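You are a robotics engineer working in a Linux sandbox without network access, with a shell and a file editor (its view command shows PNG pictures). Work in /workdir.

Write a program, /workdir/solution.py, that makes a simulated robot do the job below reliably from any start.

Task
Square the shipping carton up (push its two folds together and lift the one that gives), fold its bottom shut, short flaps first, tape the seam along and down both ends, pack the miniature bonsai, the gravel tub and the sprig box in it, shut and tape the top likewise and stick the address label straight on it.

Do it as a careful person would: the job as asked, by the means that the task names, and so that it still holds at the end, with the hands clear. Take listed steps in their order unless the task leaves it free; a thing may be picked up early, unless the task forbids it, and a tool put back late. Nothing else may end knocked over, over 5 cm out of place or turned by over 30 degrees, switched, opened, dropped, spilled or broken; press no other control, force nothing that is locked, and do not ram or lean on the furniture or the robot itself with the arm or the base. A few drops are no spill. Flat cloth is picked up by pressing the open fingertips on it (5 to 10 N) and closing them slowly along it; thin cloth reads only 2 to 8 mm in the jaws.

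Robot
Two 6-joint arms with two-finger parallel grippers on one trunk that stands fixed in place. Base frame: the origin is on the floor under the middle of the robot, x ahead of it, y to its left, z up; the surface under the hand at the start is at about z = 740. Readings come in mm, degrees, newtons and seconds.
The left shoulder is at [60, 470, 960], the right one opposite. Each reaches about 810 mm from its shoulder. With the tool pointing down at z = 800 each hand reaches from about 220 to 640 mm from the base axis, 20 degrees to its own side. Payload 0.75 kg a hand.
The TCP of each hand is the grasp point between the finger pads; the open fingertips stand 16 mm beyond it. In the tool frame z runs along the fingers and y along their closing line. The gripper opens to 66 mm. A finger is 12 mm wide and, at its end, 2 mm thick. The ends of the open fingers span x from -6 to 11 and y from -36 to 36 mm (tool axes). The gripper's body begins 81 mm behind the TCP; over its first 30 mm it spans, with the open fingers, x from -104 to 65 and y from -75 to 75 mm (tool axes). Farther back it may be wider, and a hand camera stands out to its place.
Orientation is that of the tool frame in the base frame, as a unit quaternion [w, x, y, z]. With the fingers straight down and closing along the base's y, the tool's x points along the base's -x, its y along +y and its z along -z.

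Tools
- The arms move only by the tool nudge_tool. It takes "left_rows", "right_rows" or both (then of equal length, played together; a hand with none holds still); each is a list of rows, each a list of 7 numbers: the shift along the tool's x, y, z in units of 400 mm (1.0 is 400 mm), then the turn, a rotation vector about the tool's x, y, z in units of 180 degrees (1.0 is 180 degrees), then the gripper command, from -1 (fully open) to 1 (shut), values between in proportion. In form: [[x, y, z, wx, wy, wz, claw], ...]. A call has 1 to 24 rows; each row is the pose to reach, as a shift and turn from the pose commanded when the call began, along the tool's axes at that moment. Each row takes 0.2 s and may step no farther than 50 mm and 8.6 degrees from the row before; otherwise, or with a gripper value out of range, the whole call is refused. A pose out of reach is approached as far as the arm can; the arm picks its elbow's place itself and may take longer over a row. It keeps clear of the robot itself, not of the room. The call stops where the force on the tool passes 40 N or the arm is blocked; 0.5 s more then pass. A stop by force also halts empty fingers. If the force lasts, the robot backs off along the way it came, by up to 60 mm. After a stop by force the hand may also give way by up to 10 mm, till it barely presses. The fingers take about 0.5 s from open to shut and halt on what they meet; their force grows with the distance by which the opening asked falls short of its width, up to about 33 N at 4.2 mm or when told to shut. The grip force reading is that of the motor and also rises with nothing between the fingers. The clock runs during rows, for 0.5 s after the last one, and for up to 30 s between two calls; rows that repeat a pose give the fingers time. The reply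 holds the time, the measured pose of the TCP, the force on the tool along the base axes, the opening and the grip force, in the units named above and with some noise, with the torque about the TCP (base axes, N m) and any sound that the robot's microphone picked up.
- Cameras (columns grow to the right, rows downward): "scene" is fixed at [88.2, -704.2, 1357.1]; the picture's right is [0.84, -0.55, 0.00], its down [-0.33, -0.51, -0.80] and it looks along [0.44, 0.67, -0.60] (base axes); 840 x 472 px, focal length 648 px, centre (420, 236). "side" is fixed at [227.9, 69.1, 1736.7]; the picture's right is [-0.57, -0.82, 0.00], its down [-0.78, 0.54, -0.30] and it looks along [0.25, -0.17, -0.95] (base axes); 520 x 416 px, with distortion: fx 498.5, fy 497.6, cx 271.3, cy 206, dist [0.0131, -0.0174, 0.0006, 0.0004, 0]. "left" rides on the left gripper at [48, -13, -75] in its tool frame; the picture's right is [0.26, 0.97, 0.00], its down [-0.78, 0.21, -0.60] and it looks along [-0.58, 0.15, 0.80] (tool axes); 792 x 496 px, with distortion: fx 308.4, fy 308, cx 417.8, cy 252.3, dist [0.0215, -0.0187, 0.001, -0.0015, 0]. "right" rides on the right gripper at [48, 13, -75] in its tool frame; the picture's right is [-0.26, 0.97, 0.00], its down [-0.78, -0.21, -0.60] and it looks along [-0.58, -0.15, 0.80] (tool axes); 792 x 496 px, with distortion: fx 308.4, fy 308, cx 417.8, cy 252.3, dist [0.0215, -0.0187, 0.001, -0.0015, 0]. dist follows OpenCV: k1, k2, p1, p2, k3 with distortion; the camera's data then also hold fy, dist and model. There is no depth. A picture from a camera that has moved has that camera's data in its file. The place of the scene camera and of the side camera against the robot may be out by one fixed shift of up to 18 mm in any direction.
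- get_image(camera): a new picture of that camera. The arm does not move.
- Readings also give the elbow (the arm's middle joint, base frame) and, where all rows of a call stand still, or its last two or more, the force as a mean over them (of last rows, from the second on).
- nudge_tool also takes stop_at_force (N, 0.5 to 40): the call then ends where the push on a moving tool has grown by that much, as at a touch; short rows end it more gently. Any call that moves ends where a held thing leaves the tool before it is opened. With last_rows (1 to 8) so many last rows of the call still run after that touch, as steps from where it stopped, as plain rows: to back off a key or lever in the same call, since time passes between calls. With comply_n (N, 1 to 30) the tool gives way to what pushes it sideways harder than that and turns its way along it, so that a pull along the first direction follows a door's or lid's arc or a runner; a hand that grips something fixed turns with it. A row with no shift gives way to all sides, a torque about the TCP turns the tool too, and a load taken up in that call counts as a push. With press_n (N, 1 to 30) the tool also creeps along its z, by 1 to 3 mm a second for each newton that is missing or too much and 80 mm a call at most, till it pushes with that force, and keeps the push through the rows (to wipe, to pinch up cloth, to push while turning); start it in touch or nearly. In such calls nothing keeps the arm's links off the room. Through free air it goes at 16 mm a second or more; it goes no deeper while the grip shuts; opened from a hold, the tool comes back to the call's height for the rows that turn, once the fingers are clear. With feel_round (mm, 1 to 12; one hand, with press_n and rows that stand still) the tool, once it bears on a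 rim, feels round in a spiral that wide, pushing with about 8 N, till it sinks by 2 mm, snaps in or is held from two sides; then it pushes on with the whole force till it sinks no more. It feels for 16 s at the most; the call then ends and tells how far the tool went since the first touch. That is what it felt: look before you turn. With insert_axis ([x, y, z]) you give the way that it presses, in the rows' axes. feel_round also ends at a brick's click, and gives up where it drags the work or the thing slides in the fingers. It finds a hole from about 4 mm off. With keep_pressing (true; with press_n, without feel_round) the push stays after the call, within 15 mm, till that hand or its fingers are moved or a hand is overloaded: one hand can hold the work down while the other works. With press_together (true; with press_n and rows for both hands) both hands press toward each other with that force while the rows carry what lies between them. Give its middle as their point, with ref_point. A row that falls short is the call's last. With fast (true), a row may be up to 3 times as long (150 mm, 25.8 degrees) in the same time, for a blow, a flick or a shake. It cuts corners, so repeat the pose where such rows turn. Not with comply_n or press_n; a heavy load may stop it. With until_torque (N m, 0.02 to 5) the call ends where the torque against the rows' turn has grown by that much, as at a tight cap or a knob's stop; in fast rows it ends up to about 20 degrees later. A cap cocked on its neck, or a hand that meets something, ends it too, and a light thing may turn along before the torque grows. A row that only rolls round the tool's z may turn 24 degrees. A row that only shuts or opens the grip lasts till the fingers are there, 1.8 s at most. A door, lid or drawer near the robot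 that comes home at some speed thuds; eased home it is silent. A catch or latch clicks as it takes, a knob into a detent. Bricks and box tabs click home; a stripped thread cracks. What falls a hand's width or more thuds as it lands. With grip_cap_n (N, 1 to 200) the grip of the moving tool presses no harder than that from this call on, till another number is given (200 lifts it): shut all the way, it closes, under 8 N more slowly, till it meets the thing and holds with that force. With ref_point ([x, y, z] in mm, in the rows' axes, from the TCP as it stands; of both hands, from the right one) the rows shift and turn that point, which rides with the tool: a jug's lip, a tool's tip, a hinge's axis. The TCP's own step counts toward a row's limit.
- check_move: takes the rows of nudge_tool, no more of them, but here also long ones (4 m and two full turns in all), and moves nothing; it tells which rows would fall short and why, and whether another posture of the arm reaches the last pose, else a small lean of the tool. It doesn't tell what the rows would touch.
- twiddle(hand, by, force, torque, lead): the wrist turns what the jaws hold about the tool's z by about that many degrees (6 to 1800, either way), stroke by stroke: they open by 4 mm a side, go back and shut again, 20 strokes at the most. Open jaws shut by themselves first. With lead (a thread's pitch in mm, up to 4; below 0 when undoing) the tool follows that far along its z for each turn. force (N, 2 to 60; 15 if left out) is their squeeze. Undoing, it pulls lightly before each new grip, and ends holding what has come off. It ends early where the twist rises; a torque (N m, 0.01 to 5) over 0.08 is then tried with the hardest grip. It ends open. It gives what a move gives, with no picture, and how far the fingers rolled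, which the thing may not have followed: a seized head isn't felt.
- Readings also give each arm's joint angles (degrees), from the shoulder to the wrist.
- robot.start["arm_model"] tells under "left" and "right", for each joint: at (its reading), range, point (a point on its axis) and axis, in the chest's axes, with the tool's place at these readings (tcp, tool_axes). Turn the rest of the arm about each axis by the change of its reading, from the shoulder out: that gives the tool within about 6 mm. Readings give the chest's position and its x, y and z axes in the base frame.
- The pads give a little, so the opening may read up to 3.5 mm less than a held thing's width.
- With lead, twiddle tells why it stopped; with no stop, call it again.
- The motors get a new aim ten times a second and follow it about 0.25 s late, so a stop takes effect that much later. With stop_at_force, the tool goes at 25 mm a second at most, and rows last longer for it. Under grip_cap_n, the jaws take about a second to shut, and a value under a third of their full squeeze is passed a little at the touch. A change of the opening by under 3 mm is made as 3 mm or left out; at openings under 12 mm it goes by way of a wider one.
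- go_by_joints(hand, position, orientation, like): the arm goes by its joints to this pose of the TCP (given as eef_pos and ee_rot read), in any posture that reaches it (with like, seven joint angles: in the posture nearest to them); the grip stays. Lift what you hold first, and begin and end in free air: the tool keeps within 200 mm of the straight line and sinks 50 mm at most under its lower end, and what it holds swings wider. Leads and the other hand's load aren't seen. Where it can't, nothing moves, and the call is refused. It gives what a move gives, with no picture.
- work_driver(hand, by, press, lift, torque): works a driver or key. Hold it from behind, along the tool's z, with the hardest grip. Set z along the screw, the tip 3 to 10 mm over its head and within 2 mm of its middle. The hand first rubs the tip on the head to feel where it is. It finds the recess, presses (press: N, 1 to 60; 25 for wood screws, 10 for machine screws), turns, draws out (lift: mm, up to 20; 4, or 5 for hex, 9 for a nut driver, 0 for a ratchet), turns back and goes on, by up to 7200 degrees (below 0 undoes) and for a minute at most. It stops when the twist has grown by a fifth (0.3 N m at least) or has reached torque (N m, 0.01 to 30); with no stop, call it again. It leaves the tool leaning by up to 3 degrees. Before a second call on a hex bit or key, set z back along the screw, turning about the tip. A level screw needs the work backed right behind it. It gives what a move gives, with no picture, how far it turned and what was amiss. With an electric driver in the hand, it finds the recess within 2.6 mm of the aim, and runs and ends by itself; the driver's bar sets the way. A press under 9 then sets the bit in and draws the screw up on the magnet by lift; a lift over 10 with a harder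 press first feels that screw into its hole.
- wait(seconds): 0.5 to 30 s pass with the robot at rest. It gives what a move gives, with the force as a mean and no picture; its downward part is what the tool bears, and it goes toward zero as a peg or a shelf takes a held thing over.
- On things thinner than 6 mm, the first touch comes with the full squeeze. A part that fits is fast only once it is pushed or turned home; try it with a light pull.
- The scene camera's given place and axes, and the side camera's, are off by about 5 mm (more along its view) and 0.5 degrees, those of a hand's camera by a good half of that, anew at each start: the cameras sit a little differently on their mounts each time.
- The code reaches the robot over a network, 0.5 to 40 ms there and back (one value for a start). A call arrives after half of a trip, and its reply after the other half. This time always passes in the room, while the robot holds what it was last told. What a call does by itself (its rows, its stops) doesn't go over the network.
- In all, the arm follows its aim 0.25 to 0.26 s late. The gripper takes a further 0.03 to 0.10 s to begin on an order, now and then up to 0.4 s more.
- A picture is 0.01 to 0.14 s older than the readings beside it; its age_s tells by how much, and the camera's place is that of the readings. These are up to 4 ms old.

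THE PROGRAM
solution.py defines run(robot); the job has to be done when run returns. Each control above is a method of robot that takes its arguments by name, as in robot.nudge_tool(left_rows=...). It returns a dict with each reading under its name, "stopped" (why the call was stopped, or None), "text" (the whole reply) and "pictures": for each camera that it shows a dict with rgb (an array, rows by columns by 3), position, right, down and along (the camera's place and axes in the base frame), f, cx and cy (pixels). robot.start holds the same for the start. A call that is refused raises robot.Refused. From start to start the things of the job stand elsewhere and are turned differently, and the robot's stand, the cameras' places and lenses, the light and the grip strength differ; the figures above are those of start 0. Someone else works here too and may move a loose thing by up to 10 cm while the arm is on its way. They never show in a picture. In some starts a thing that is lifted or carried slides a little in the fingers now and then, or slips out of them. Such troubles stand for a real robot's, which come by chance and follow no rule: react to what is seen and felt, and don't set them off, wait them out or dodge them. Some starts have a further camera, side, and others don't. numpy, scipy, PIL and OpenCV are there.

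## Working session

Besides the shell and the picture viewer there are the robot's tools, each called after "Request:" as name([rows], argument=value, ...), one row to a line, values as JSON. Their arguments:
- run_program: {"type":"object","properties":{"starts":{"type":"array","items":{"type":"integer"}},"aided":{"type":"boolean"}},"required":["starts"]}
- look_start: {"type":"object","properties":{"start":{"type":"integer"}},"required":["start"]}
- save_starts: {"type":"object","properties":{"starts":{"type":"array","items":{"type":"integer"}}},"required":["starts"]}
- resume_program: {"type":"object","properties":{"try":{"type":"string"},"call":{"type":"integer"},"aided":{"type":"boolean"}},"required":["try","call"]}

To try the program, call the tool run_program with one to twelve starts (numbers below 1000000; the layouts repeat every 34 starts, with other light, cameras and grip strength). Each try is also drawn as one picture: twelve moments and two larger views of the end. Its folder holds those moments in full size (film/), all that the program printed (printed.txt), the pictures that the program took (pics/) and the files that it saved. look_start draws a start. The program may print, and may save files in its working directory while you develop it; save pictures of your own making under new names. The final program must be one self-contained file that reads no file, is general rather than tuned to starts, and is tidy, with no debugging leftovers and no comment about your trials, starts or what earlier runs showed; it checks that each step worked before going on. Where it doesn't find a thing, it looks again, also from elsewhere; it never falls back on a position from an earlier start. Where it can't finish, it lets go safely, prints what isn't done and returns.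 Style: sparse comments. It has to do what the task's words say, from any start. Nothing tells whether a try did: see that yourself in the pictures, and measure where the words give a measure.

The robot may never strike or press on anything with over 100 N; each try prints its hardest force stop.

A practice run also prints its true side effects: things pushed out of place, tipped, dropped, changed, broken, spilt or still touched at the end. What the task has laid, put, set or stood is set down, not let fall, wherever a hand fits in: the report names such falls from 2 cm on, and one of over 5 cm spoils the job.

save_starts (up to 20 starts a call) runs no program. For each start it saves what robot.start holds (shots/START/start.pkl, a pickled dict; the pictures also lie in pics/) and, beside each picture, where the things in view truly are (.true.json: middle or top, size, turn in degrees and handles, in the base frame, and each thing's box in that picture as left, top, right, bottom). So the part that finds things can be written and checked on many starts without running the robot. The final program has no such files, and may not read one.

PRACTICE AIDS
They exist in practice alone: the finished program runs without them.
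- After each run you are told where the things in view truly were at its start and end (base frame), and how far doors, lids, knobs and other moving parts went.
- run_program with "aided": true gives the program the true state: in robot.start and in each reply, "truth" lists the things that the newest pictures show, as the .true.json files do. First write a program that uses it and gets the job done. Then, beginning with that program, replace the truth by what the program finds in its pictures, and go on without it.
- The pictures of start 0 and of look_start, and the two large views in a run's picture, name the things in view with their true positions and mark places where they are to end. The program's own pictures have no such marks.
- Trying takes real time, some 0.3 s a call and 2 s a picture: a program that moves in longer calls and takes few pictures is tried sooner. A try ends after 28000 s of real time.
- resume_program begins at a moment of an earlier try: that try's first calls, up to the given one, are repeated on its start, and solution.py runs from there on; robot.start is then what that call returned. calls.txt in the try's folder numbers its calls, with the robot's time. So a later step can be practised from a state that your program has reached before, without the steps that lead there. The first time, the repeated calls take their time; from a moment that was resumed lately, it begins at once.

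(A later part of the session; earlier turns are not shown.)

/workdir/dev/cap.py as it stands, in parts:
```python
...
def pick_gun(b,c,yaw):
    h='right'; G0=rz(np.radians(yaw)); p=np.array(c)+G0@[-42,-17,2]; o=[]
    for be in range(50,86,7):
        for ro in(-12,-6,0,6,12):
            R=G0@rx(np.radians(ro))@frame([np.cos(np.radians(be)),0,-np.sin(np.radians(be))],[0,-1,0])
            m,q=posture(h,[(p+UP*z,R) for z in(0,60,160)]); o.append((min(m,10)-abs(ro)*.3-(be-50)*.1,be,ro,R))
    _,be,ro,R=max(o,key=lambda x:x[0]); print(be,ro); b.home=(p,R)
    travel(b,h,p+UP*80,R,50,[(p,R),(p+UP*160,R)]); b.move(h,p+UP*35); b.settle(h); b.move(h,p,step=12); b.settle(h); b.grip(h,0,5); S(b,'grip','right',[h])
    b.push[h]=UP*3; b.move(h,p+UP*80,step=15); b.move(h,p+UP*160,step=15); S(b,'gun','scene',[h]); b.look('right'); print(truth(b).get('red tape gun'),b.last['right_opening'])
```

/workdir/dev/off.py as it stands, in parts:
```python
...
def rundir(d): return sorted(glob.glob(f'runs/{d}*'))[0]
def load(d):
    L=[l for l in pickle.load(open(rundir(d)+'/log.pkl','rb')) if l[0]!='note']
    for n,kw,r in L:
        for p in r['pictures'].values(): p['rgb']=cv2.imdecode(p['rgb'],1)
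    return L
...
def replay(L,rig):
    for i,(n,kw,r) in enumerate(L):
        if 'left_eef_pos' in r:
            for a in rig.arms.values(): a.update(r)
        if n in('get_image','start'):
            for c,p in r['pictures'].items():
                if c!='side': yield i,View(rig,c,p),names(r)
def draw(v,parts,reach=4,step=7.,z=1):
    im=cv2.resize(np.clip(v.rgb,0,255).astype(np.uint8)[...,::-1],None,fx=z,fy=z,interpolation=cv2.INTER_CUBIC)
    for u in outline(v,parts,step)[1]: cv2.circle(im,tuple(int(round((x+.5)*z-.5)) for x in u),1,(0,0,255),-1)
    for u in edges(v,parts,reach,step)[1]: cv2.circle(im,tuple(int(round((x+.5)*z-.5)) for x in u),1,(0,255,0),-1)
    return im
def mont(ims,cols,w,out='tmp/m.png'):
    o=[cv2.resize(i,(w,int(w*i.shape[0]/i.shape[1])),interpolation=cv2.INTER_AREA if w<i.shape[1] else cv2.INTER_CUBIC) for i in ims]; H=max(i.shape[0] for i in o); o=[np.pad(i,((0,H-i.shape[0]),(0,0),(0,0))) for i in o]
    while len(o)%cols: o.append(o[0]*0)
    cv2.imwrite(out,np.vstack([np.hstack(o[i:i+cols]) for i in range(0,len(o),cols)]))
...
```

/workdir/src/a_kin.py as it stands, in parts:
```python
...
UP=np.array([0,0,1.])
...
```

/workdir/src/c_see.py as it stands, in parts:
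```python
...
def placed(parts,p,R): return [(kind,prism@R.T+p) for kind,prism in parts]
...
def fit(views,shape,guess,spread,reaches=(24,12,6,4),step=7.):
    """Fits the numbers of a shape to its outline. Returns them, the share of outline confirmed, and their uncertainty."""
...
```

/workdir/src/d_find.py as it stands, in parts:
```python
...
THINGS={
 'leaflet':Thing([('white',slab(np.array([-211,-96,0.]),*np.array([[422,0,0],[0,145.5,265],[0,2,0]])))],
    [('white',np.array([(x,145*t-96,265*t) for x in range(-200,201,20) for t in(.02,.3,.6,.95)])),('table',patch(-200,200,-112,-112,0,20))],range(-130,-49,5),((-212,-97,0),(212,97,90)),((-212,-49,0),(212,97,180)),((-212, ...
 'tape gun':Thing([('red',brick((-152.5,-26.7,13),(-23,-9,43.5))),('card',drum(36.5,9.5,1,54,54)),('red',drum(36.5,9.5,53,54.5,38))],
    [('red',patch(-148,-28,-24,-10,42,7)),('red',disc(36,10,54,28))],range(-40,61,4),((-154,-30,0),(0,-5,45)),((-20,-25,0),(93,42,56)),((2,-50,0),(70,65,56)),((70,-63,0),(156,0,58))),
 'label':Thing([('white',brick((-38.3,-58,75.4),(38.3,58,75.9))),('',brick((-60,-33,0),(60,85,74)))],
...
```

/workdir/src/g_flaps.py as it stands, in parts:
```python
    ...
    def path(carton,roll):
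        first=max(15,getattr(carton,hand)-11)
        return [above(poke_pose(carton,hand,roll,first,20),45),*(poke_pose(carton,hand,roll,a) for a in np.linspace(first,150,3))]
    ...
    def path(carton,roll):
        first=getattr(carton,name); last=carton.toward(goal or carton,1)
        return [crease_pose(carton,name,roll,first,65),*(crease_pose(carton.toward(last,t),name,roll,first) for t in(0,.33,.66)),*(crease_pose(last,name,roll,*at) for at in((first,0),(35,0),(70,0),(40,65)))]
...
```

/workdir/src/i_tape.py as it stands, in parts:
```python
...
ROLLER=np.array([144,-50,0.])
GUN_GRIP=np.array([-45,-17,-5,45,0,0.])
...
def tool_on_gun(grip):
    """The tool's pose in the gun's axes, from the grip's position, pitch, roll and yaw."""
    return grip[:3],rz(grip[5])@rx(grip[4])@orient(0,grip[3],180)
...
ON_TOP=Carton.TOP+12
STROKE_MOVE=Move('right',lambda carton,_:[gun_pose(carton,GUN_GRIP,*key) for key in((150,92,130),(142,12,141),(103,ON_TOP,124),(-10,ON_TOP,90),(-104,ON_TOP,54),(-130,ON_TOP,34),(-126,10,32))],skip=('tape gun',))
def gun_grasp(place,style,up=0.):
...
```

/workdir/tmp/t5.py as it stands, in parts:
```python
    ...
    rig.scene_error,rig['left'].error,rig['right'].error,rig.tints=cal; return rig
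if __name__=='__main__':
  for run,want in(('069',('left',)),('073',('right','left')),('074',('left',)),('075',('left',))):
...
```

```bash
cd /workdir; ./out; cat dev/turn.py dev/splay.py dev/pack.py dev/shut.py dev/x_lab.py
```

```text
# runs/083_start0
== 7 long #276
284 track 3 <385,15,-84.1 s89.2 87,93,-9.9,-0.8> 77 0.6 |T 386,13.5 y-85 t90 fb-2 ft2 lb85 lw90 rb92
289 pinch 2.2
293 creased l:1.2,0.8,-1.2 r:1.8,-0.5,-0.7 |T 388,13.5 y-85 t90 kb70 fb-2 lb88 lw89 rb90
300 track 3 <383,15,-84.7 s88.2 87,90,-1.6,40> 68 0.5 |T 386,13.5 y-85 t90 kb40 fb-2 ft1 lb85 lw89 rb87
305 track 3 <383,15,-84.6 s89.0 87,85,-1.6,40> 64 1 |T 386,13.5 y-85 t90 kb40 fb-2 ft1 lb85 lw89 rb87
305 station <405,-165,-45.0 s90.0 87,85,-1.6,40> 21 10,10,10
310 track 3 <384,16,-84.5 s89.6 87,85,-1.7,42> 80 0.9 |T 386,13.5 y-85 t90 kb40 fb-2 ft1 lb85 lw89 rb87
321 pinch 2.2
328 creased l:-2.3,-1.5,-2.3 r:-0.9,-0.8,-0.6 |T 402,-167 y-45 t90 kb40 fb71 ft3 lb89 lw90 rb88
335 track 3 <403,-164,-44.3 s89.1 87,86,41,40> 96 0.4 |T 406,-166 y-45 t90 kb40 kt1 fb40 ft1 lb87 lw89 rb87
== 8 hold #335
344 track 3 <404,-162,-44.2 s89.2 87,86,39,42> 92 0.6 |T 406,-166 y-45 t90 kb40 kt1 fb40 ft1 lb87 lw89 rb87
351 hold 56 1.2 l:-0.4,0.1,5.2
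352 hold 56 2.8 l:-0.5,0,7.4
353 hold 54 4.1 l:-0.4,0.3,5.6
354 hold 48 4.2 l:-1.4,-0.8,0.6
355 hold 44 5.1 l:-0.4,-0.5,4
356 hold 40 5.9 l:0.4,0.2,3.3
358 hold 27 5.4 l:-1.2,0,-2.3
359 hold 12.6 4.8 l:-0.3,0.5,-2.6
360 hold 2.6 5.2 l:-0.7,-0.2,1.9
365 track 3 <405,-161,-45.3 s87.7 89,90,91,92> 86 0.6 |T 404,-165 y-46 t90 kb90 kt1 fb90 ft2 lb90 lw89 rb90
== 9 gun #365
368 gun 553,-473,11.3 50,0 |T 552,-476,769 y11 t0
377 opening 22
== 10 show #378
381 a |T 610,-370,1064 y144 t85 l:-0.3,0,0 r:0.7,-4.1,-7.2 |T 404,-166 y-46 t90 kb90 kt1 fb90 ft2 lb90 lw89 rb90
385 b |T 526,-280,1086 y145 t86 l:-0.3,0,0 r:0.2,0.6,0 |T 404,-166 y-46 t90 kb90 fb90 ft2 lb90 lw89 rb90
end 387 None
DIAG=np.degrees(np.arctan2(78.5,113.5))
def cage(h,c,head,th,way,first,out=0.,gap=56,pitch=22):
    e=np.array([np.cos(np.radians(head)),np.sin(np.radians(head)),0]); M=ex(e*np.radians(th*way)); s=SIDE[h]; n=-e*s
    R=M@orient(head+(0 if h=='left' else 180),pitch*np.cos(np.radians(th)),first[h]); side=M@np.cross(UP,n)
    return c-n*(138-gap/2*np.cos(np.radians(20.6))+out)+side*gap/2*np.sin(np.radians(20.6))*SKEW-R[:,2]*16-R[:,0]*6*np.clip((R[:,0]@n)*5,-1,1),R,gap
SKEW=-1
def turn(b,B,c2,h2):
    c0=B.at(0,0,-11); h0=B.head-DIAG; c2=np.array([*c2,740+68.]); best=[]
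    def path(h,way,first):
        P=[cage(h,c0+UP*z,h0,0,way,first) for z in(0,15,30,50)]
        for t in np.linspace(0,1,31)[1:]:
            c=c0+(c2-c0)*t; c[2]=911+30*np.sin(np.pi*t)-25*t*t; P.append(cage(h,c,h0+(h2-h0)*t,180*t,way,first))
        return P+[cage(h,c2+UP*z,h2,180,way,first) for z in(55,35,20,10,4,0)]
    for way in(1,-1):
        o=[max(((posture(h,path(h,way,{h:f}))[0],f) for f in(0,180))) for h in HANDS]; print(way,o); best.append((min(o)[0],way,{h:x[1] for h,x in zip(HANDS,o)}))
    _,way,first=max(best,key=lambda x:x[0]); P={h:path(h,way,first) for h in HANDS}
    for h in HANDS: travel(b,h,*cage(h,c0,h0,0,way,first,45),P[h])
    b.play({h:b.line(h,cage(h,c0,h0,0,way,first,5)[0],step=15) for h in HANDS}); b.settle(*HANDS)
    for i,j in((0,1),(1,4),(4,14),(14,24),(24,34),(34,40)):
        n=unit(P['right'][j-1][0]-P['left'][j-1][0])
        for h in HANDS: b.push[h]=-n*SIDE[h]*6+UP*.6
        b.play({h:P[h][i:j]*(3 if j==1 else 1) for h in HANDS})
    S(b,'down','scene')
    for h in HANDS: b.push[h]=np.zeros(3)
    b.play({h:b.line(h,cage(h,c2,h2,180,way,first,60)[0]+UP*25,step=12) for h in HANDS}); S(b,'turned','scene')
def top_pinch(B,h,a,back=0.,lean=35.,roll=0):
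    k='k' if h=='left' else 'f'; o=B.side(k)[0]; al,le=np.radians([a,lean]); up=UP*np.cos(al)-o*np.sin(al); z=-SIDE[h]*B.d*np.sin(le)-up*np.cos(le)
    R=frame(z,np.cross(up,-SIDE[h]*B.d))@rz(np.radians(roll)); return B.flap(k,a,66,0,np.interp(lean,[35,55],[20,45])*SIDE[h])+up*back,R
def splay(b,B,T):
    world(b,B); how={}
    def path(h,k): return [top_pinch(B,h,0,35,*k),top_pinch(B,h,0,0,*k)]+[top_pinch(Box(B.c+(T.c-B.c)*t,B.head+(T.head-B.head)*t,797.2),h,0,0,*k) for t in np.linspace(0,1,9)[1:]]+[top_pinch(T,h,a,0,*k) for a in range(-5,-46,-5)]
    for h in HANDS:
        how[h]=max(((le,r) for le in(25,35,45,55) for r in(0,180)),key=lambda k:min(posture(h,path(h,k))[0],20)-k[0]*.05); print(h,how[h],posture(h,path(h,how[h])))
    P={h:path(h,how[h]) for h in HANDS}
    for h in HANDS: travel(b,h,*P[h][0],44,P[h])
    b.settle(*HANDS); b.play({h:b.line(h,*P[h][1],step=15) for h in HANDS}); b.settle(*HANDS); b.play({h:[b.aim(h)+(0,)]*4 for h in HANDS}); S(b,'pinch','scene')
    b.play({h:[x+(0,) for x in P[h][2:10]] for h in HANDS}); S(b,'moved','scene')
    for i,j in((10,14),(14,19)):
        for h in HANDS: o=T.side('k' if h=='left' else 'f')[0]; b.push[h]=o*3-UP*2; b.twist[h]=np.cross(UP,o)*.35
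        b.play({h:[x+(0,) for x in P[h][i:j]] for h in HANDS}); S(b,f'a{j}','scene')
    b.wait(5)
    for h in HANDS: b.push[h]=np.zeros(3); b.twist[h]=np.zeros(3)
    b.play({h:[x+(0,) for x in P[h][17:12:-1]] for h in HANDS}); b.play({h:[b.aim(h)+(24,)]*3 for h in HANDS})
    b.play({h:b.line(h,*top_pinch(T,h,-20,50,*how[h]),step=15) for h in HANDS}); S(b,'splayed','scene')
ITEMS={'sprig box':dict(grip=36,u=-38,off=20,lean=0,turn=0,floor=747.5),'gravel tub':dict(grip=58,u=74,off=0,lean=16,turn=180,floor=747.5),'miniature bonsai':dict(grip=34,u=15,off=0,lean=2,turn=180,floor=743.5)}
def down(head,lean):
    d=np.array([np.cos(np.radians(head)),np.sin(np.radians(head)),0]); z=-UP*np.cos(np.radians(lean))-d*np.sin(np.radians(lean))
    return frame(z,np.cross(UP,d)),d
def pack(b,B,name):
    h='left'; it=ITEMS[name]; t=truth(b)[name]; c=np.array([*t['centre'][:2],TABLE+it['grip']]); world(b,B)
    for n in ITEMS:
        x=truth(b).get(n)
        if x and n!=name: b.things[n]=block(x['centre'],x['yaw'],x['size'])
    R1,_=down(B.head+it['turn'],it['lean']); p1=B.at(it['u'],0,0); p1[2]=it['floor']+it['grip']
    def grasp(head):
        R,d=down(head,it['lean']); return c+d*it['off'],R
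    def score(head):
        p,R=grasp(head); m,q=posture(h,[(p,R),(p+UP*120,R)])
        return -99 if q is None else min(m,15)+min(clearance(b,h,q,66)[0],10)-abs(q[5]-ik(h,p1,R1)[5])*.02
    head=max([t['yaw'],t['yaw']+180] if it['off'] else range(0,360,15),key=score); p,R=grasp(head); print(name,head,score(head),posture(h,[(p1+UP*170,R1),(p1,R1)]))
    travel(b,h,p+UP*95,R,66,[(p,R)]); b.settle(h); S(b,'over','left',[h])
    if np.linalg.norm(truth(b)[name]['centre'][:2]-c[:2])>3: return pack(b,B,name)
    b.move(h,p,step=15); b.settle(h); b.grip(h,0,6,grip_cap_n=10); print(b.last['left_opening'],b.last['left_grasp_force'])
    b.push[h]=UP*1.; b.move(h,p+UP*110,step=20); S(b,'lifted','left',[h]); print(truth(b).get(name)['centre'])
    b.load[h]=np.array([[0,0,it['grip']-25,40.]]); top=p1-B.d*(12 if it['u']>50 else 0); top[2]=942+it['grip']; R2=next(R for R in(ex(-B.v*np.radians(a))@R1 for a in range(0,40,3)) if posture(h,[(top,R)])[0]>5); travel(b,h,top,R2,None,[(p1,R1)]); b.settle(h); S(b,'above','left',[h])
    b.move(h,p1+UP*85,R1,step=25); b.settle(h); b.move(h,p1+UP*3,step=10); S(b,'in','left',[h]); print(truth(b).get(name)); b.move(h,p1-UP*3); S(b,'set','left',[h])
    b.grip(h,66,3,grip_cap_n=200); b.load.pop(h); b.move(h,p1+UP*85,step=25); b.move(h,top,R2,step=25); S(b,'out','left',[h]); x=truth(b).get(name); print(x and ((np.array(x['centre'])-B.c)@np.stack([B.d,B.v,UP],1),x['tilt'],x['yaw']))
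def ledge(B,h,a,dz=0):
    R=orient(B.head+(0 if h=='left' else 180),12*a/60,-90 if h=='left' else 90); return edge(B,h[0],a,R)+UP*dz,R,0
def poke(B,h,a,off=5,along=0):
    o=B.side(h[0])[0]; t=np.radians(np.interp(a,[15,100,135,165],[36,26,15,5])); R=frame(-UP*np.cos(t)-o*np.sin(t),o)@rz(np.radians(-30 if h=='left' else -150))
    return tip(B.flap(h[0],a,np.interp(a,[50,100,150],[60,45,40]),off,along),R),R,0
def short_flaps(b,B,most):
    world(b,B)
    for h in HANDS: P=[ledge(B,h,a) for a in(0,30,60)]; print(posture(h,P)); travel(b,h,*ledge(B,h,0,35),P)
    b.play({h:b.line(h,ledge(B,h,0,6)[0]) for h in HANDS}); b.settle(*HANDS)
    for a in(0,8,16,26,40,60): b.play({h:b.line(h,*ledge(B,h,a,-2 if a==0 else -5),step=4) for h in HANDS})
    S(b,'edge','scene'); b.play({h:[ledge(B,h,a,4) for a in(50,40,30,20)]+[ledge(B,h,10,40)] for h in HANDS}); S(b,'rel','scene'); B=tbox(b); world(b,B)
    al={'left':0,'right':-30}
    for h in HANDS: P=[poke(B,h,a,5,al[h]) for a in range(15,150,20)]; print(posture(h,P)); p,R,g=poke(B,h,15,20,al[h]); travel(b,h,p+UP*45,R,0,P)
    b.play({h:b.line(h,poke(B,h,15,20,al[h])[0]) for h in HANDS}); b.settle(*HANDS)
    for a0,a1 in((15,60),(60,100),(100,150)):
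        if a1>60:
            for h in HANDS: b.push[h]=B.side(h[0])[0]*2*(a1>100)-UP*2
        b.play({h:[poke(B,h,min(a,most[h]),5,al[h]) for a in np.linspace(a0,a1,7)] for h in HANDS}); S(b,f'a{a1}','scene')
    b.wait(15); b.push['left']=np.zeros(3); b.push['right']=-UP*2
    b.play({'left':[poke(B,'left',a) for a in np.linspace(145,70,8)],'right':[poke(B,'right',a,5,-30) for a in np.linspace(most['right'],94,8)]})
    b.move('left',b.aim('left')[0]+UP*110-B.d*20); S(b,'short','scene'); return B
def pinch_pose(B,k,a,back=0.,r=57.,lean=15.):
    o=B.side(k)[0]; al,le=np.radians([a,lean]); up=UP*np.cos(al)-o*np.sin(al); z=B.d*np.cos(le)-up*np.sin(le)
    R=frame(z,np.cross(up,B.d)); return B.flap(k,a,r,0,-84)-z*back,R
def crease(b,B,k,a0=0,to=None):
    h='left'; world(b,B); then=[pinch_pose(to or B,k,a) for a in range(a0,71,10)]; print(posture(h,[pinch_pose(B,k,a0,65)]+then)); travel(b,h,*pinch_pose(B,k,a0,65),40,then); b.move(h,*pinch_pose(B,k,a0,50)); b.settle(h)
    b.move(h,*pinch_pose(B,k,a0),step=15); b.settle(h); b.grip(h,0,4); S(b,'pinch','scene',[h]); print(b.last['left_opening'])
    if to:
        b.play({h:[pinch_pose(Box(B.c+(to.c-B.c)*t,B.head+(to.head-B.head)*t,B.c[2]),k,a0)+(0,) for t in np.linspace(0,1,16)[1:]]}); B=to; b.settle(h); S(b,'moved','scene',[h])
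    axis=np.cross(UP,-B.side(k)[0])
    for a0,a1 in((a0,20),(20,45),(45,70)):
        b.push[h]=-UP*8; b.twist[h]=axis*(.6-8*.057*np.sin(np.radians(a1)))
        b.play({h:[pinch_pose(B,k,a)+(0,) for a in np.linspace(a0,a1,7)[1:]]}); S(b,f'a{a1}','scene',[h])
    b.wait(15); b.push[h]=np.zeros(3); b.twist[h]=np.zeros(3)
    b.play({h:[pinch_pose(B,k,a)+(0,) for a in np.linspace(70,40,6)[1:]]}); b.grip(h,24)
    b.move(h,*pinch_pose(B,k,40,65),step=15); S(b,'out','scene',[h]); return B
def LB(b,tag,cams=('scene',),hands=HANDS):
    for c in cams: b.look(c)
    S(b,tag,None,hands); t=truth(b).get('address label'); B=b.B
    if t: x=t['centre']-B.c; print('    uvz',np.array([x@B.d,x@B.v,x[2]-57.2]),'yaw',t['yaw'],t['tilt'],np.array(t['foot_top_z'])-B.c[2]-57.2,b.last['left_opening'])
def main(b):
    h='left'; b.look('scene'); B=b.B=tbox(b); print(B.c,B.head); world(b,B,60); b.load={'left':np.array([(0,0,50,45),(0,20,90,45)],float)}; V=-22
    R=orient(B.head,20,-90); lay=lambda z,back=0:(B.at(57-np.sqrt(97**2-min(z,52)**2)-back,V,57.2+z)-R[:,2]*16,R)
    travel(b,h,*lay(110),None,[lay(4)]); b.load={}; b.move(h,*lay(65)); b.settle(h); LB(b,'over',['left','scene'],[h])
    for z in(50,35,20,6): b.move(h,*lay(z),step=4); b.settle(h,tries=1); LB(b,f'z{z}',['left','scene'],[h])
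    r='right'; RR=max((orient(B.head+180,72,ro) for ro in(0,180)),key=lambda R:posture(r,[(B.at(u,V,75),R) for u in(60,-60)])[0]); print(posture(r,[(B.at(u,V,75),RR) for u in(60,-60)]))
    rub=lambda u,z=0:(B.at(u,V,57.2+2+z)-RR[:,2]*16,RR)
    travel(b,r,*rub(48,50),30,[rub(-55)]); b.move(r,*rub(48,8)); b.settle(r); b.push[r]=-UP*5; b.move(r,*rub(48)); LB(b,'press',['right','scene'])
    b.move(r,*rub(-10),step=6); LB(b,'rub',['right','scene'])
    b.move(h,*lay(9),12); b.grip(h,12); LB(b,'open',['left','scene'])
    for k in(12,25,60): b.move(h,*lay(9,k),step=5); LB(b,f'back{k}',['left','scene'])
    b.move(h,*lay(80,110)); b.move(r,*rub(-54),step=6); LB(b,'rub2',['right','scene'])
    b.push[r]=np.zeros(3); b.move(r,*rub(-54,80)); LB(b,'up',['right','scene'])
```

```bash
cd /workdir; cat tmp/sub.py; cat > tmp/g1.py <<'E'
import sys; sys.path.insert(0,'dev'); from off import *
import io
def state(run,n):
    class Un(pickle.Unpickler):
        def persistent_load(s,n): return None if n=='ROBOT' else globals()[n]
    return Un(io.BytesIO(pickle.load(open(rundir(run)+'/state.pkl','rb'))[n][1])).load()
def gun_parts(pose,grip):
    (p,R),(q,Q)=pose,tool_on_gun(grip); M=R@Q.T
    return placed(THINGS['tape gun'].parts,p-M@(q+UP*29),M)
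if __name__=='__main__':
  ims=[]
  for run in('083',):
    rig=state(run,10); L=load(run); V=[(i,v,T,rig['right'].pose) for i,v,T in replay(L,rig)][-6:]
    for k in(0,3):
        views=[x[1] for x in V[k:k+3]]; pose=V[k][3]; t=next(x[2]['red tape gun'] for x in V[k:k+3] if 'red tape gun' in x[2]); print(t)
        for sel in([0],[0,2],[0,1,2],[1,2]):
            x,share,doubt=fit([views[i] for i in sel],lambda x:gun_parts(pose,x),GUN_GRIP,(6,2,4,8,4,3),(40,20,10,5,4),5.)
            (p,R),(q,Q)=pose,tool_on_gun(x); print(sel,x,round(share,2),doubt,'centre',p-R@Q.T@q-t['centre'],'handle',p+R@Q.T@(np.array([-88,-17,0])-q)-t['handles'][0],'roller',p+R@Q.T@(ROLLER-q))
            if len(sel)==3: ims+=[draw(v,gun_parts(pose,x),step=5.) for v in views]
  mont(ims,3,640)
E
python3 tmp/g1.py
```

```text
def sub(f,*pairs):
    s=open('/workdir/src/'+f).read()
    for a,b in zip(pairs[::2],pairs[1::2]):
        assert s.count(a)==1,(f,a,s.count(a)); s=s.replace(a,b)
    open('/workdir/src/'+f,'w').write(s)
{'name': 'red tape gun', 'centre': [610.0, -370.0, 1064.0], 'size': [307.0, 125.0, 58.0], 'yaw': 144.0, 'tilt': 85, 'foot_top_z': [898.0, 1229.0], 'handles': [[638.0, -388.0, 1153.0]]}
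[0] [-41.9 -16.8  -2.1  48.2   1.8  -0.2] 0.65 [0.6 0.4 1.1 0.8 0.6 0.4] centre [-3.1  0.8 -0. ] handle [-6.2  2.1 -4.6] roller [ 517.9 -294.9  965. ]
[0, 2] [-40.9 -17.5  -0.1  49.2   1.1   0.5] 0.7 [0.4 0.5 0.8 0.6 0.6 0.4] centre [-2.   1.2  0.5] handle [-3.2  3.  -4.4] roller [ 517.1 -295.1  967. ]
[0, 1, 2] [-40.9 -17.5  -0.1  49.2   1.1   0.5] 0.7 [0.4 0.5 0.8 0.6 0.6 0.4] centre [-2.   1.2  0.5] handle [-3.2  3.  -4.4] roller [ 517.1 -295.1  967. ]
[1, 2] [-38.5 -16.6  -3.8  48.2   0.7   0.4] 0.9 [1.9 1.8 3.5 2.5 2.8 1.8] centre [-3.6 -1.4  3.1] handle [-5.8 -0.4 -1.7] roller [ 517.4 -295.6  969.3]
{'name': 'red tape gun', 'centre': [526.0, -280.0, 1086.0], 'size': [307.0, 125.0, 58.0], 'yaw': 145.0, 'tilt': 86, 'foot_top_z': [919.0, 1253.0], 'handles': [[548.0, -292.0, 1178.0]]}
[0] [-40.8 -17.2  -1.7  49.    1.7   0.7] 0.63 [0.5 0.4 0.9 0.6 0.6 0.4] centre [-2.8  0.6  0.8] handle [-4.5  0.7 -4.7] roller [ 438.7 -212.2  979.1]
[0, 2] [-40.8 -17.2  -1.2  49.    1.4   0.5] 0.65 [0.5 0.4 0.9 0.6 0.5 0.4] centre [-2.4  0.8  0.8] handle [-4.3  1.1 -4.7] roller [ 439.6 -211.9  978.8]
[0, 1, 2] [-40.8 -17.2  -1.2  49.    1.4   0.5] 0.65 [0.5 0.4 0.9 0.6 0.5 0.4] centre [-2.4  0.8  0.8] handle [-4.3  1.1 -4.7] roller [ 439.6 -211.9  978.8]
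[1, 2] [-39.3 -17.1  -2.5  48.4   0.5  -0.1] 0.7 [2.1 1.7 2.9 2.6 1.8 1.5] centre [-2.4 -0.6  2.2] handle [-5.4 -0.1 -3. ] roller [ 441.9 -212.6  978.9]
```

View /workdir/tmp/m.png

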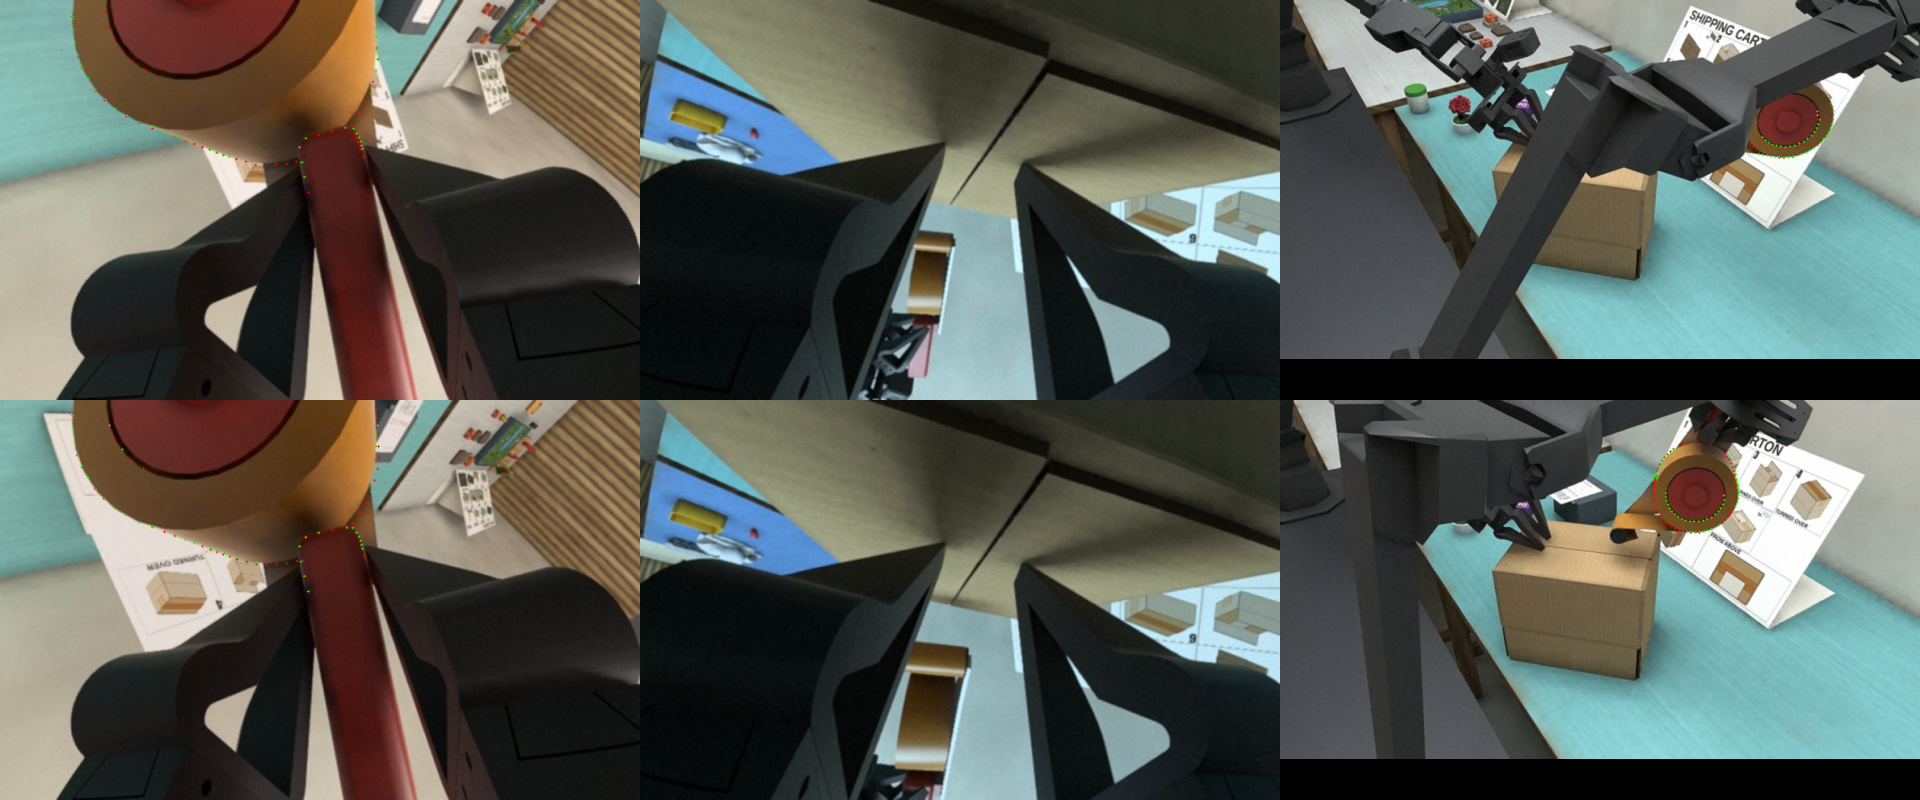

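```bash
cd /workdir; ls runs/075*/ runs/077*/; grep -n "def main" -A14 runs/075*/solution.py | cut -c1-420; cat runs/077*/printed.txt | cut -c1-200 | head -50; cat runs/066*/printed.txt | cut -c1-200 | head; cat runs/068*/printed.txt | cut -c1-200 | head -20; cat dev/dry2.py dev/lay.py
```

```text
runs/075_start7/:
calls.txt
film
film.png
log.pkl
out.txt
pics
printed.txt
solution.py
state.pkl

runs/077_start7/:
calls.txt
film
film.png
log.pkl
out.txt
pics
printed.txt
solution.py
state.pkl
407:def main(b):
408-    h='left'; b.look('scene'); B=tbox(b); world(b,B,60); e=np.array([498,220,815.]); d=np.array([1,0,0.])
409-    for ro in(90,-90):
410-        R=orient(0,20,ro); RB=orient(B.head,20,ro); print(ro,posture(h,[(e-d*50,R),(e,R),(e+UP*100-d*50,R),(B.at(-57,25,60),RB)]))
411-    R=orient(0,20,RO); grab=e+d*17-R[:,2]*16
412-    travel(b,h,grab-d*60,R,36,[(grab,R)]); b.settle(h); LB(b,'before',['left','scene'])
413-    b.move(h,grab-d*25,step=12); b.settle(h); b.move(h,grab,step=8); b.settle(h); LB(b,'at',['left','scene']); b.grip(h,0,4); LB(b,'grip',['left','scene'])
414-    for x,z in((10,8),(25,25),(45,45),(70,70),(100,110)):
415-        b.move(h,grab-d*x+UP*z,step=5); LB(b,f'peel{x}',['left','scene'])
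416-RO=-90
# kinematic dry run with perfect vision: python3 dev/dry2.py starts... [-v]
import sys,os,time,io,contextlib,traceback
args=[a for a in sys.argv[1:] if a[0]!='-']; VERB='-v' in sys.argv
exec(open('/workdir/dev/off.py').read())
class Mock:
    class Refused(Exception): pass
    def __init__(s,st): s.start=st; s.st=dict(st,stopped=None,text=''); s.n=s.pics=0; s.t=0; s.q={h:np.delete(st[h+'_joint angles'],2) for h in HANDS}; s.cmd={h:fk(h,s.q[h]) for h in HANDS}; [s.put(h,s.q[h]) for h in HANDS]
    def put(s,h,q):
        s.q[h]=q; p,R=fk(h,q+slack(h,q)[0]); x,y,z,w=Rotation.from_matrix(R).as_quat(); s.st.update({h+'_eef_pos':p,h+'_ee_rot':[w,x,y,z],h+'_joint angles':np.insert(q+slack(h,q)[0],2,0)})
    def out(s): s.n+=1; return dict(s.st,pictures={})
    cap=200
    def nudge_tool(s,**kw):
        s.cap=kw.get('grip_cap_n',s.cap)
        for h in HANDS:
            rows=kw.get(h+'_rows')
            if not rows: continue
            assert len(rows)<=24
            p0,R0=s.cmd[h]; q=s.q[h]
            for r in rows:
                p,R=p0+R0@np.array(r[:3])*400,R0@spin(np.array(r[3:6])*180); q=ik(h,p,R,q)
                if q is None or (q<Q_LOW-3).any() or (q>Q_HIGH+3).any(): raise Trouble(f'MOCK unreachable {h} {p} {q}')
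            s.cmd[h]=(p,R); s.put(h,q); s.st[h+'_opening']=max(33*(1-r[6]),50 if s.cap==10 else 20 if h=='right' and RIG.carton and RIG.carton.front>80 else 2); n=len(rows)
        s.t+=.2*n+.5; return s.out()
    def get_image(s,camera): s.pics+=1; return dict(pictures={camera:None})
    def go_by_joints(s,hand,position,orientation,like):
        q=np.delete(like,2); s.cmd[hand]=fk(hand,q); s.put(hand,q); return s.out()
    def wait(s,seconds): s.t+=seconds; return s.out()
class View:
    def __init__(s,rig,name,picture):
        s.name=name; s.p=np.array([88,-704,1357.]) if name=='scene' else rig[name].pose[0]+rig[name].pose[1]@rig[name].lens[0]
def fit(views,shape,guess,spread,*a,**k): shape(np.array(guess,float)); return np.array(guess,float),1.,np.zeros(len(guess))
exec(open('/workdir/dev/lay.py').read())
View.votes=lambda s,kind,points:(np.ones(points.shape[:2]),)*2
def search(views,marks,low,high,heads,cell=5): return LAY['carton'].copy(),1.
def calibrate(rig,views,carton): return carton,1.
def front_edge(views): return np.array([0,310. if START%34 in(8,31) else 250.])
def locate(rig,views,name,near=None): note(rig,name,LAY[name] if near is None else near); return True
def DBG_LOOK(*a,**k): pass
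h=open('/workdir/dev/hook.py').read(); exec(h[h.index('def fmt'):h.index('def DBG(')])
def TRUE(*a): return ''
def MISS(*a): return ''
def DBG(*a):
    if VERB: print('  ',*map(fmt,a))
def DBG_SKIP(rig,n):
    if VERB: print('==',n,STEPS[n][0],rig.robot.n)
    global RIG,STEP; RIG=rig; STEP=n
def DBG_TRACE(): print(*[l.strip().split(', ')[-1][3:]+':'+l.split('line ')[1].split(',')[0] for l in traceback.format_exc().split('\n') if l.strip().startswith('File')][1:],end=' '); print(sys.exc_info()[1]); raise SystemExit
if os.path.exists('dev/dry_more.py'): exec(open('dev/dry_more.py').read())
for START in [s for a in args for s in(range(*map(int,a.split(':'))) if ':' in a else[int(a)])]:
    st=shot(START); LAY=layout(START); m=Mock(st); t=time.time(); print(START,end=': ')
    try: run(m); print('ok',m.n,'calls',m.pics,'pics %.0f s, cpu %.0f'%(m.t,time.time()-t))
    except SystemExit: pass
# approximate layouts for dry runs
ROUGH=pickle.load(open('/workdir/tmp/rough.pkl','rb'))
KNOWN={('tape gun',0):(552,-476,11),('tape gun',7):(464,-456,10),('tape gun',29):(464,-456,10),('tape gun',13):(586,-394,0),('tape gun',14):(483,-571,25),('leaflet',0):(792,-114,-90),('leaflet',7):(818,-141,-90),('leaflet',29):(818,-141,-90),('leaflet',14):(804,-229,-87),('leaflet',20):(701,-170,-94),('leaflet',22):(720,-235,-95),('leaflet',17):(850,-200,-90),('carton',32):(450,-170,-85),('carton',33):(400,-130,-90)}
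def layout(s):
    T=names(shot(s)); out={}
    for name in(*THINGS,'carton'):
        t=next((t for n,t in T.items() if (name==n or name!='carton' and name in n) and 'feeder' not in n),None)
        out[name]=np.array([*t['centre'][:2],t['yaw']] if t else KNOWN[name,s] if (name,s) in KNOWN else ROUGH[s,name],float)
    out['tape gun'][2]=np.clip(out['tape gun'][2],-8,26)
    return out
```

```bash
cd /workdir; cut -c1-170 runs/077*/out.txt | head -40; cut -c1-200 runs/066*/out.txt | head -8; cut -c1-200 runs/068*/out.txt | head -14; cut -c1-140 runs/074*/out.txt | tail -32; cut -c1-170 runs/075*/out.txt
```

```text
[ 367.  -163.5  797.3] -49.0
over #857 l:324,-148,924 e0,0,-1 F1,-4,-2 | kt90.3 ft90.3 lt90.0 lw89.8 rt90.0 rw89.8 C425,-113,797 y-49 t90 
    uvz [  7.4 -19.7  39.5] yaw -139.0 35 [ 9.5 69.5] 0.2
z50 #861 l:323,-147,907 e-1,0,-3 F2,-6,-2 | kt90.3 ft90.3 lt90.0 lw89.7 rt90.0 rw89.8 C425,-113,797 y-49 t90 
    uvz [  8.9 -21.   26.5] yaw -139.0 30 [-0.5 52.5] 0.2
z35 #865 l:318,-141,893 e0,1,-2 F0,2,-3 | kt90.2 ft90.3 lt90.0 lw89.7 rt90.0 rw89.7 C425,-113,797 y-49 t90 
    uvz [  4.6 -19.9  19.5] yaw -139.0 21 [ 0.5 38.5] 0.2
z20 #868 l:317,-138,880 e1,0,0 F1,-1,2 | kt90.2 ft90.3 lt90.0 lw89.7 rt90.0 rw89.7 C425,-113,797 y-49 t90 
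    uvz [  2.4 -19.3  12.5] yaw -139.0 13 [ 0.5 25.5] 0.2
z6 #872 l:315,-137,868 e1,-1,2 F2,-4,1 | kb90.0 kt90.2 ft90.3 lt90.0 lw89.7 rt90.0 rw89.7 C424,-113,797 y-49 t90 
    uvz [  1.8 -20.1   6.5] yaw -139.0 0 [ 0.5 13.5] 0.2
(np.float64(48.34158265671407), array([  28.4,   21.2,  100.1,   19.6,   64.1, -112. ]))
press #878 l:315,-137,868 e0,0,2 F4,-5,2 r:384,-219,870 e-1,-1,-2 F0,-1,14 | kb90.0 kt90.2 ft90.2 lt89.9 lw89.8 rt89.9 rw89.8 C424,-112,797 y-49 t90 
    uvz [  1.8 -20.1   6.5] yaw -139.0 0 [ 0.5 13.5] 0.2
rub #881 l:315,-137,868 e0,0,2 F1,-1,4 r:350,-181,869 e3,-7,-3 F2,0,0 | kb90.0 kt90.2 ft90.2 lt89.9 lw89.8 rt89.9 rw89.8 C424,-112,797 y-49 t90 
    uvz [  1.  -19.4   6.5] yaw -139.0 0 [ 0.5 13.5] 0.2
open #885 l:315,-137,872 e0,0,3 F0,2,4 r:346,-177,869 e-1,-3,-2 F3,0,3 | kb90.0 kt90.2 ft90.2 lt89.9 lw89.8 rt89.9 rw89.8 C424,-112,797 y-49 t90 
    uvz [  0.3 -20.2   5.5] yaw -139.0 0 [ 0.5 11.5] 11.4
back12 #888 l:309,-128,872 e2,0,3 F3,-6,0 r:346,-177,869 e-1,-3,-2 F2,1,2 | kt90.2 ft90.2 lt89.9 lw89.8 rt89.9 rw89.8 C424,-112,797 y-49 t90 
    uvz [ -0.4 -19.5   4.5] yaw -139.0 0 [0.5 8.5] 11.5
back25 #891 l:300,-118,871 e2,0,2 F2,-6,-1 r:346,-177,869 e-1,-3,-2 F2,2,2 | kt90.2 ft90.2 lt89.9 lw89.8 rt89.9 rw89.8 C424,-112,797 y-49 t90 
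    uvz [ -0.4 -19.5   0.5] yaw -139.0 0 [0.5 0.5] 11.5
back60 #894 l:277,-90,869 e1,1,0 F2,-4,-2 r:346,-177,869 e-1,-3,-2 F2,1,2 | kt90.2 ft90.2 lt89.9 lw89.8 rt89.9 rw89.8 C424,-112,797 y-49 t90 
    uvz [ -0.4 -19.5   0.5] yaw -139.0 0 [0.5 0.5] 11.8
rub2 #898 l:251,-63,936 e-1,2,-4 F2,-4,-2 r:320,-145,869 e2,-4,-3 F-1,-2,1 | kt90.2 ft90.2 lt89.9 lw89.8 rt89.9 rw89.8 C415,-101,797 y-51 t90 
    uvz [-18.2 -18.6   0.5] yaw -141.0 0 [0.5 0.5] 12.2
up #901 l:251,-63,936 e-1,2,-4 F0,-4,-3 r:318,-140,951 e0,1,-1 F1,0,-2 | kt90.2 ft90.2 lt89.9 lw89.8 rt89.9 rw89.8 C415,-101,797 y-51 t90 
    uvz [-18.2 -18.6   0.5] yaw -141.0 0 [0.5 0.5] 12.2
[array([-117.2,   35. ]), array([-85.3,  81.1])]
[array([117.2, -35. ]), array([ 85.3, -81.1])]
1 [(np.float64(5.335634459927661), 180), (np.float64(22.79618968868362), 180)]
-1 [(np.float64(24.67970819558797), 180), (np.float64(22.796189688683633), 0)]
set #410 l:345,-32,861 e1,0,0 F-3,4,2 r:393,-296,861 e-1,0,0 F3,-1,-3 | kb90.3 kt-1.0 fb90.3 lb90.0 lt-0.1 lw87.5 rb90.0 rt0.1 rw87.5 C309,-212,871 y-49 t90 
press #412 l:343,-39,864 e-2,-2,3 F-3,9,1 r:390,-289,861 e-3,2,0 F1,-6,0 | kb90.3 fb90.3 ft1.4 lb90.0 lt-0.1 lw87.5 rb90.0 rt0.1 rw87.5 C303,-215,871 y-51 t90 
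r4 #414 l:344,-40,910 e-1,-3,-1 F-2,5,-3 r:393,-290,910 e0,1,-1 F1,-5,-2 | kb90.3 fb90.3 ft1.4 lb90.0 lt-0.1 lw87.5 rb90.0 rt0.1 rw87.5 C306,-216,919 y-50 t90 
r10 #416 l:341,-17,934 e-3,-4,1 F-1,3,1 r:399,-265,920 e-2,0,-1 F-2,-6,0 | kb90.3 fb90.2 ft1.4 lb90.0 lt-0.1 lw87.4 rb90.0 rt0.1 rw87.4 C328,-193,973 y-53 t118 
1 [(np.float64(-2.716984671525182), 180), (np.float64(13.54174780362171), 180)]
-1 [(np.float64(24.67970819558797), 180), (np.float64(13.54174780362171), 0)]
down #417 l:331,118,817 e2,-4,8 F-7,11,8 r:439,-112,812 e-2,0,4 F-4,-11,6 | kb90.3 kt-0.9 ft1.4 lb90.0 lt-0.1 lw87.4 rb90.0 rt0.1 rw87.4 C460,-5,797 y-97 t90 
turned #419 l:298,172,832 e-2,-2,-2 F1,-2,-4 r:471,-163,832 e0,1,-2 F0,0,-3 | kb90.3 kt-0.9 ft1.4 lb90.0 lt-0.1 lw87.4 rb90.0 rt0.1 rw87.4 C460,-4,797 y-98 t90 
[384.4   9.7 797.2] -98.0
left (55, 0) (np.float64(22.198398433107215), array([ 31.6,  35.3,  74.6,  60.3,  59.8, -94.1]))
right (55, 0) (np.float64(14.126999322720103), array([ 52.3,  10.8, 114.9, -97.1, -24.1,  79.7]))
pinch #435 l:464,43,919 e-3,-1,0 F-4,1,0 r:304,-25,918 e2,0,-1 F2,2,0 | kb90.3 kt-0.7 fb90.2 ft-0.8 lb90.0 lt-0.1 lw87.4 rt0.1 rw87.4 C458,-6,798 y-98 t90 
moved #437 l:444,67,919 e-2,-2,0 F4,-4,-1 r:312,-47,919 e2,-1,0 F-2,-2,0 | kb90.3 kt-0.7 fb90.2 ft-0.4 lb90.0 lt-0.1 lw87.4 rt0.1 rw87.4 C452,18,798 y-81 t90 
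a14 #439 l:465,73,914 e-3,-1,-1 F-8,1,4 r:290,-51,914 e2,-1,-1 F6,4,0 | kb90.3 kt-19.7 fb90.2 ft-19.7 lb90.0 lt-0.1 lw87.4 rt0.1 rw87.4 C452,20,797 y-80 t90 
a19 #441 l:489,76,900 e-3,-1,0 F-8,1,4 r:265,-55,898 e0,-2,-2 F3,-1,5 | kb90.3 kt-44.3 fb90.2 ft-44.6 lb90.0 lt-0.1 lw87.4 rt0.1 rw87.4 C453,20,797 y-80 t90 
splayed #446 l:485,76,959 e0,0,-3 F0,0,-3 r:272,-53,962 e1,0,0 F0,-1,-2 | kb90.2 kt-21.2 fb90.2 ft-20.1 lb89.9 lt-0.1 lw87.4 rt0.1 rw87.4 C452,20,797 y-81 t90 
show #683 rol 60,-1,103 (63,-2,99) F 3,4,-4 L -2,3,9 1,1,3 C427,-118,797 y-50 t90 90 90 90  
[-44.4 -17.   -5. ] [70.7 -0.5 70.7]
near #688 rol 142,0,12 (140,0,10) F 4,3,-6 L -2,3,9 1,1,3 C427,-118,797 y-50 t90 90 90 90  
    vc 0.3
    rip@125,12 vc 0.3
    vc -0.3
touch #694 rol 118,2,24 (125,-1,6) F 6,-3,-2 L -3,4,10 1,1,3 C427,-118,797 y-50 t90 90 90 90  
    rip@125,31 rip@125,45 vc 2.0
wall #703 rol 112,0,61 (125,-2,40) F 10,0,-7 L -2,4,10 1,1,3 C427,-118,797 y-50 t90 90 90 90  
    vc -0.5
up #709 rol 128,1,76 (132,-1,68) F 0,0,-7 L -2,3,9 1,1,3 C427,-118,797 y-50 t90 90 90 90  
    rip@103,69 vc -1.6
    vc -2.1
corner #717 rol 116,2,55 (101,0,66) F 5,3,4 L -1,3,9 1,1,3 C427,-118,797 y-50 t90 90 90 90  
    rip@93,69 rip@73,69 rip@58,69 rip@43,69 rip@29,69 rip@14,69 rip@0,69 vc 3.6
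half #743 rol -15,2,63 (-33,1,66) F 2,-3,8 L 0,3,9 1,0,3 C427,-118,797 y-50 t90 90 90 90  
steady #752 rol -17,3,63 (-35,1,66) F 2,-1,7 L 1,2,22 1,-1,3 C427,-118,797 y-50 t90 90 90 90  
    rip@-24,69 rip@-49,69 rip@-74,69 rip@-94,69 vc 1.6
top #770 rol -110,-1,59 (-96,-3,67) F 3,-2,5 L 1,2,23 1,-1,3 C427,-118,797 y-50 t90 90 90 90  
    vc 6.9
round #782 rol -127,0,46 (-125,2,48) F 0,0,-2 L 0,1,22 1,-1,3 C427,-118,797 y-50 t90 90 90 90  
    rip@-125,47 rip@-125,24 vc 8.0
end wall #792 rol -110,-2,18 (-123,-2,1) F -9,1,-1 L 0,0,21 1,-1,3 C427,-118,797 y-50 t90 90 90 90  
    snap, rip@-125,10 snap@-125,10 vc 8.0
cut #800 rol -105,-3,14 (-130,-8,0) F -12,3,-4 L 1,0,22 1,-1,3 C427,-118,797 y-50 t90 90 90 90  
    vc 7.3
away #808 rol 149,-1,174 (143,2,174) F -3,-3,-6 L 0,0,-3 -5,1,-10 C425,-113,797 y-49 t90 90 90 90  
gun back #819 r:431,-483,862 e1,0,1 F0,0,-2 | kb90.0 kt90.3 ft90.3 lb89.7 lt90.0 lw89.8 rt90.0 rw89.8 C425,-113,797 y-49 t90 
end #821 l:400,250,999 e0,0,-1 F4,-3,1 r:431,-484,862 e1,0,1 F0,-1,-2 | kb90.0 kt90.3 ft90.3 lb89.7 lt90.0 lw89.8 rt90.0 rw89.8 C425,-113,79
90 (np.float64(19.778846367414104), array([  51.3,   36. ,  125.4, -121.4,   59.2,   73.2]))
-90 (np.float64(19.778846367414104), array([  51.3,   36. ,  125.4, -121.4,   59.2, -106.8]))
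before #826 l:440,220,820 e1,0,-1 F1,0,2 | kt90.3 ft90.3 lt90.0 lw89.8 rt90.0 rw89.8 C425,-113,797 y-49 t90 
     {'centre': [555.0, 220.0, 815.0], 'yaw': -90.0, 'tilt': 0, 'foot_top_z': [814.0, 816.0], 'size': [76.0, 114.0, 0.0]} 36.0
at #830 l:500,220,820 e0,0,-1 F-3,2,2 | kt90.3 ft90.3 lt90.0 lw89.8 rt90.0 rw89.8 C425,-113,797 y-49 t90 
     {'centre': [555.0, 220.0, 815.0], 'yaw': -90.0, 'tilt': 0, 'foot_top_z': [814.0, 816.0], 'size': [76.0, 114.0, 0.0]} 36.0
grip #833 l:501,220,826 e1,0,5 F-7,3,6 | kt90.3 ft90.3 lt90.0 lw89.8 rt90.0 rw89.8 C425,-113,797 y-49 t90 
     {'centre': [556.0, 220.0, 821.0], 'yaw': -90.0, 'tilt': 0, 'foot_top_z': [815.0, 827.0], 'size': [76.0, 114.0, 0.0]} 0.2
peel10 #836 l:492,221,828 e2,1,0 F7,-2,-3 | kt90.3 ft90.3 lt90.0 lw89.8 rt90.0 rw89.8 C425,-113,797 y-49 t90 
     {'centre': [546.0, 222.0, 822.0], 'yaw': -90.0, 'tilt': 2, 'foot_top_z': [815.0, 829.0], 'size': [76.0, 114.0, 0.0]} 0.2
peel25 #839 l:476,221,844 e1,1,-2 F4,-3,-4 | kt90.3 ft90.3 lt90.0 lw89.8 rt90.0 rw89.8 C425,-113,797 y-49 t90 
     {'centre': [529.0, 222.0, 830.0], 'yaw': -90.0, 'tilt': 16, 'foot_top_z': [815.0, 845.0], 'size': [76.0, 114.0, 0.0]} 0.2
peel45 #842 l:456,221,863 e1,1,-2 F1,-3,-3 | kt90.3 ft90.3 lt90.0 lw89.8 rt90.0 rw89.8 C425,-113,797 y-49 t90 
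     {'centre': [506.0, 222.0, 840.0], 'yaw': -90.0, 'tilt': 28, 'foot_top_z': [815.0, 865.0], 'size': [76.0, 114.0, 0.0]} 0.2
peel70 #845 l:430,221,889 e0,1,-1 F2,-2,-3 | kt90.3 ft90.3 lt90.0 lw89.8 rt90.0 rw89.8 C425,-113,797 y-49 t90 
     {'centre': [477.0, 221.0, 862.0], 'yaw': -90.0, 'tilt': 35, 'foot_top_z': [832.0, 891.0], 'size': [76.0, 114.0, 0.0]} 0.2
peel100 #848 l:399,220,929 e-1,0,-2 F3,-2,-3 | kt90.3 ft90.3 lt90.0 lw89.8 rt90.0 rw89.8 C425,-113,797 y-49 t90 
     {'centre': [447.0, 220.0, 901.0], 'yaw': -90.0, 'tilt': 35, 'foot_top_z': [872.0, 930.0], 'size': [76.0, 114.0, 0.0]} 0.2
```

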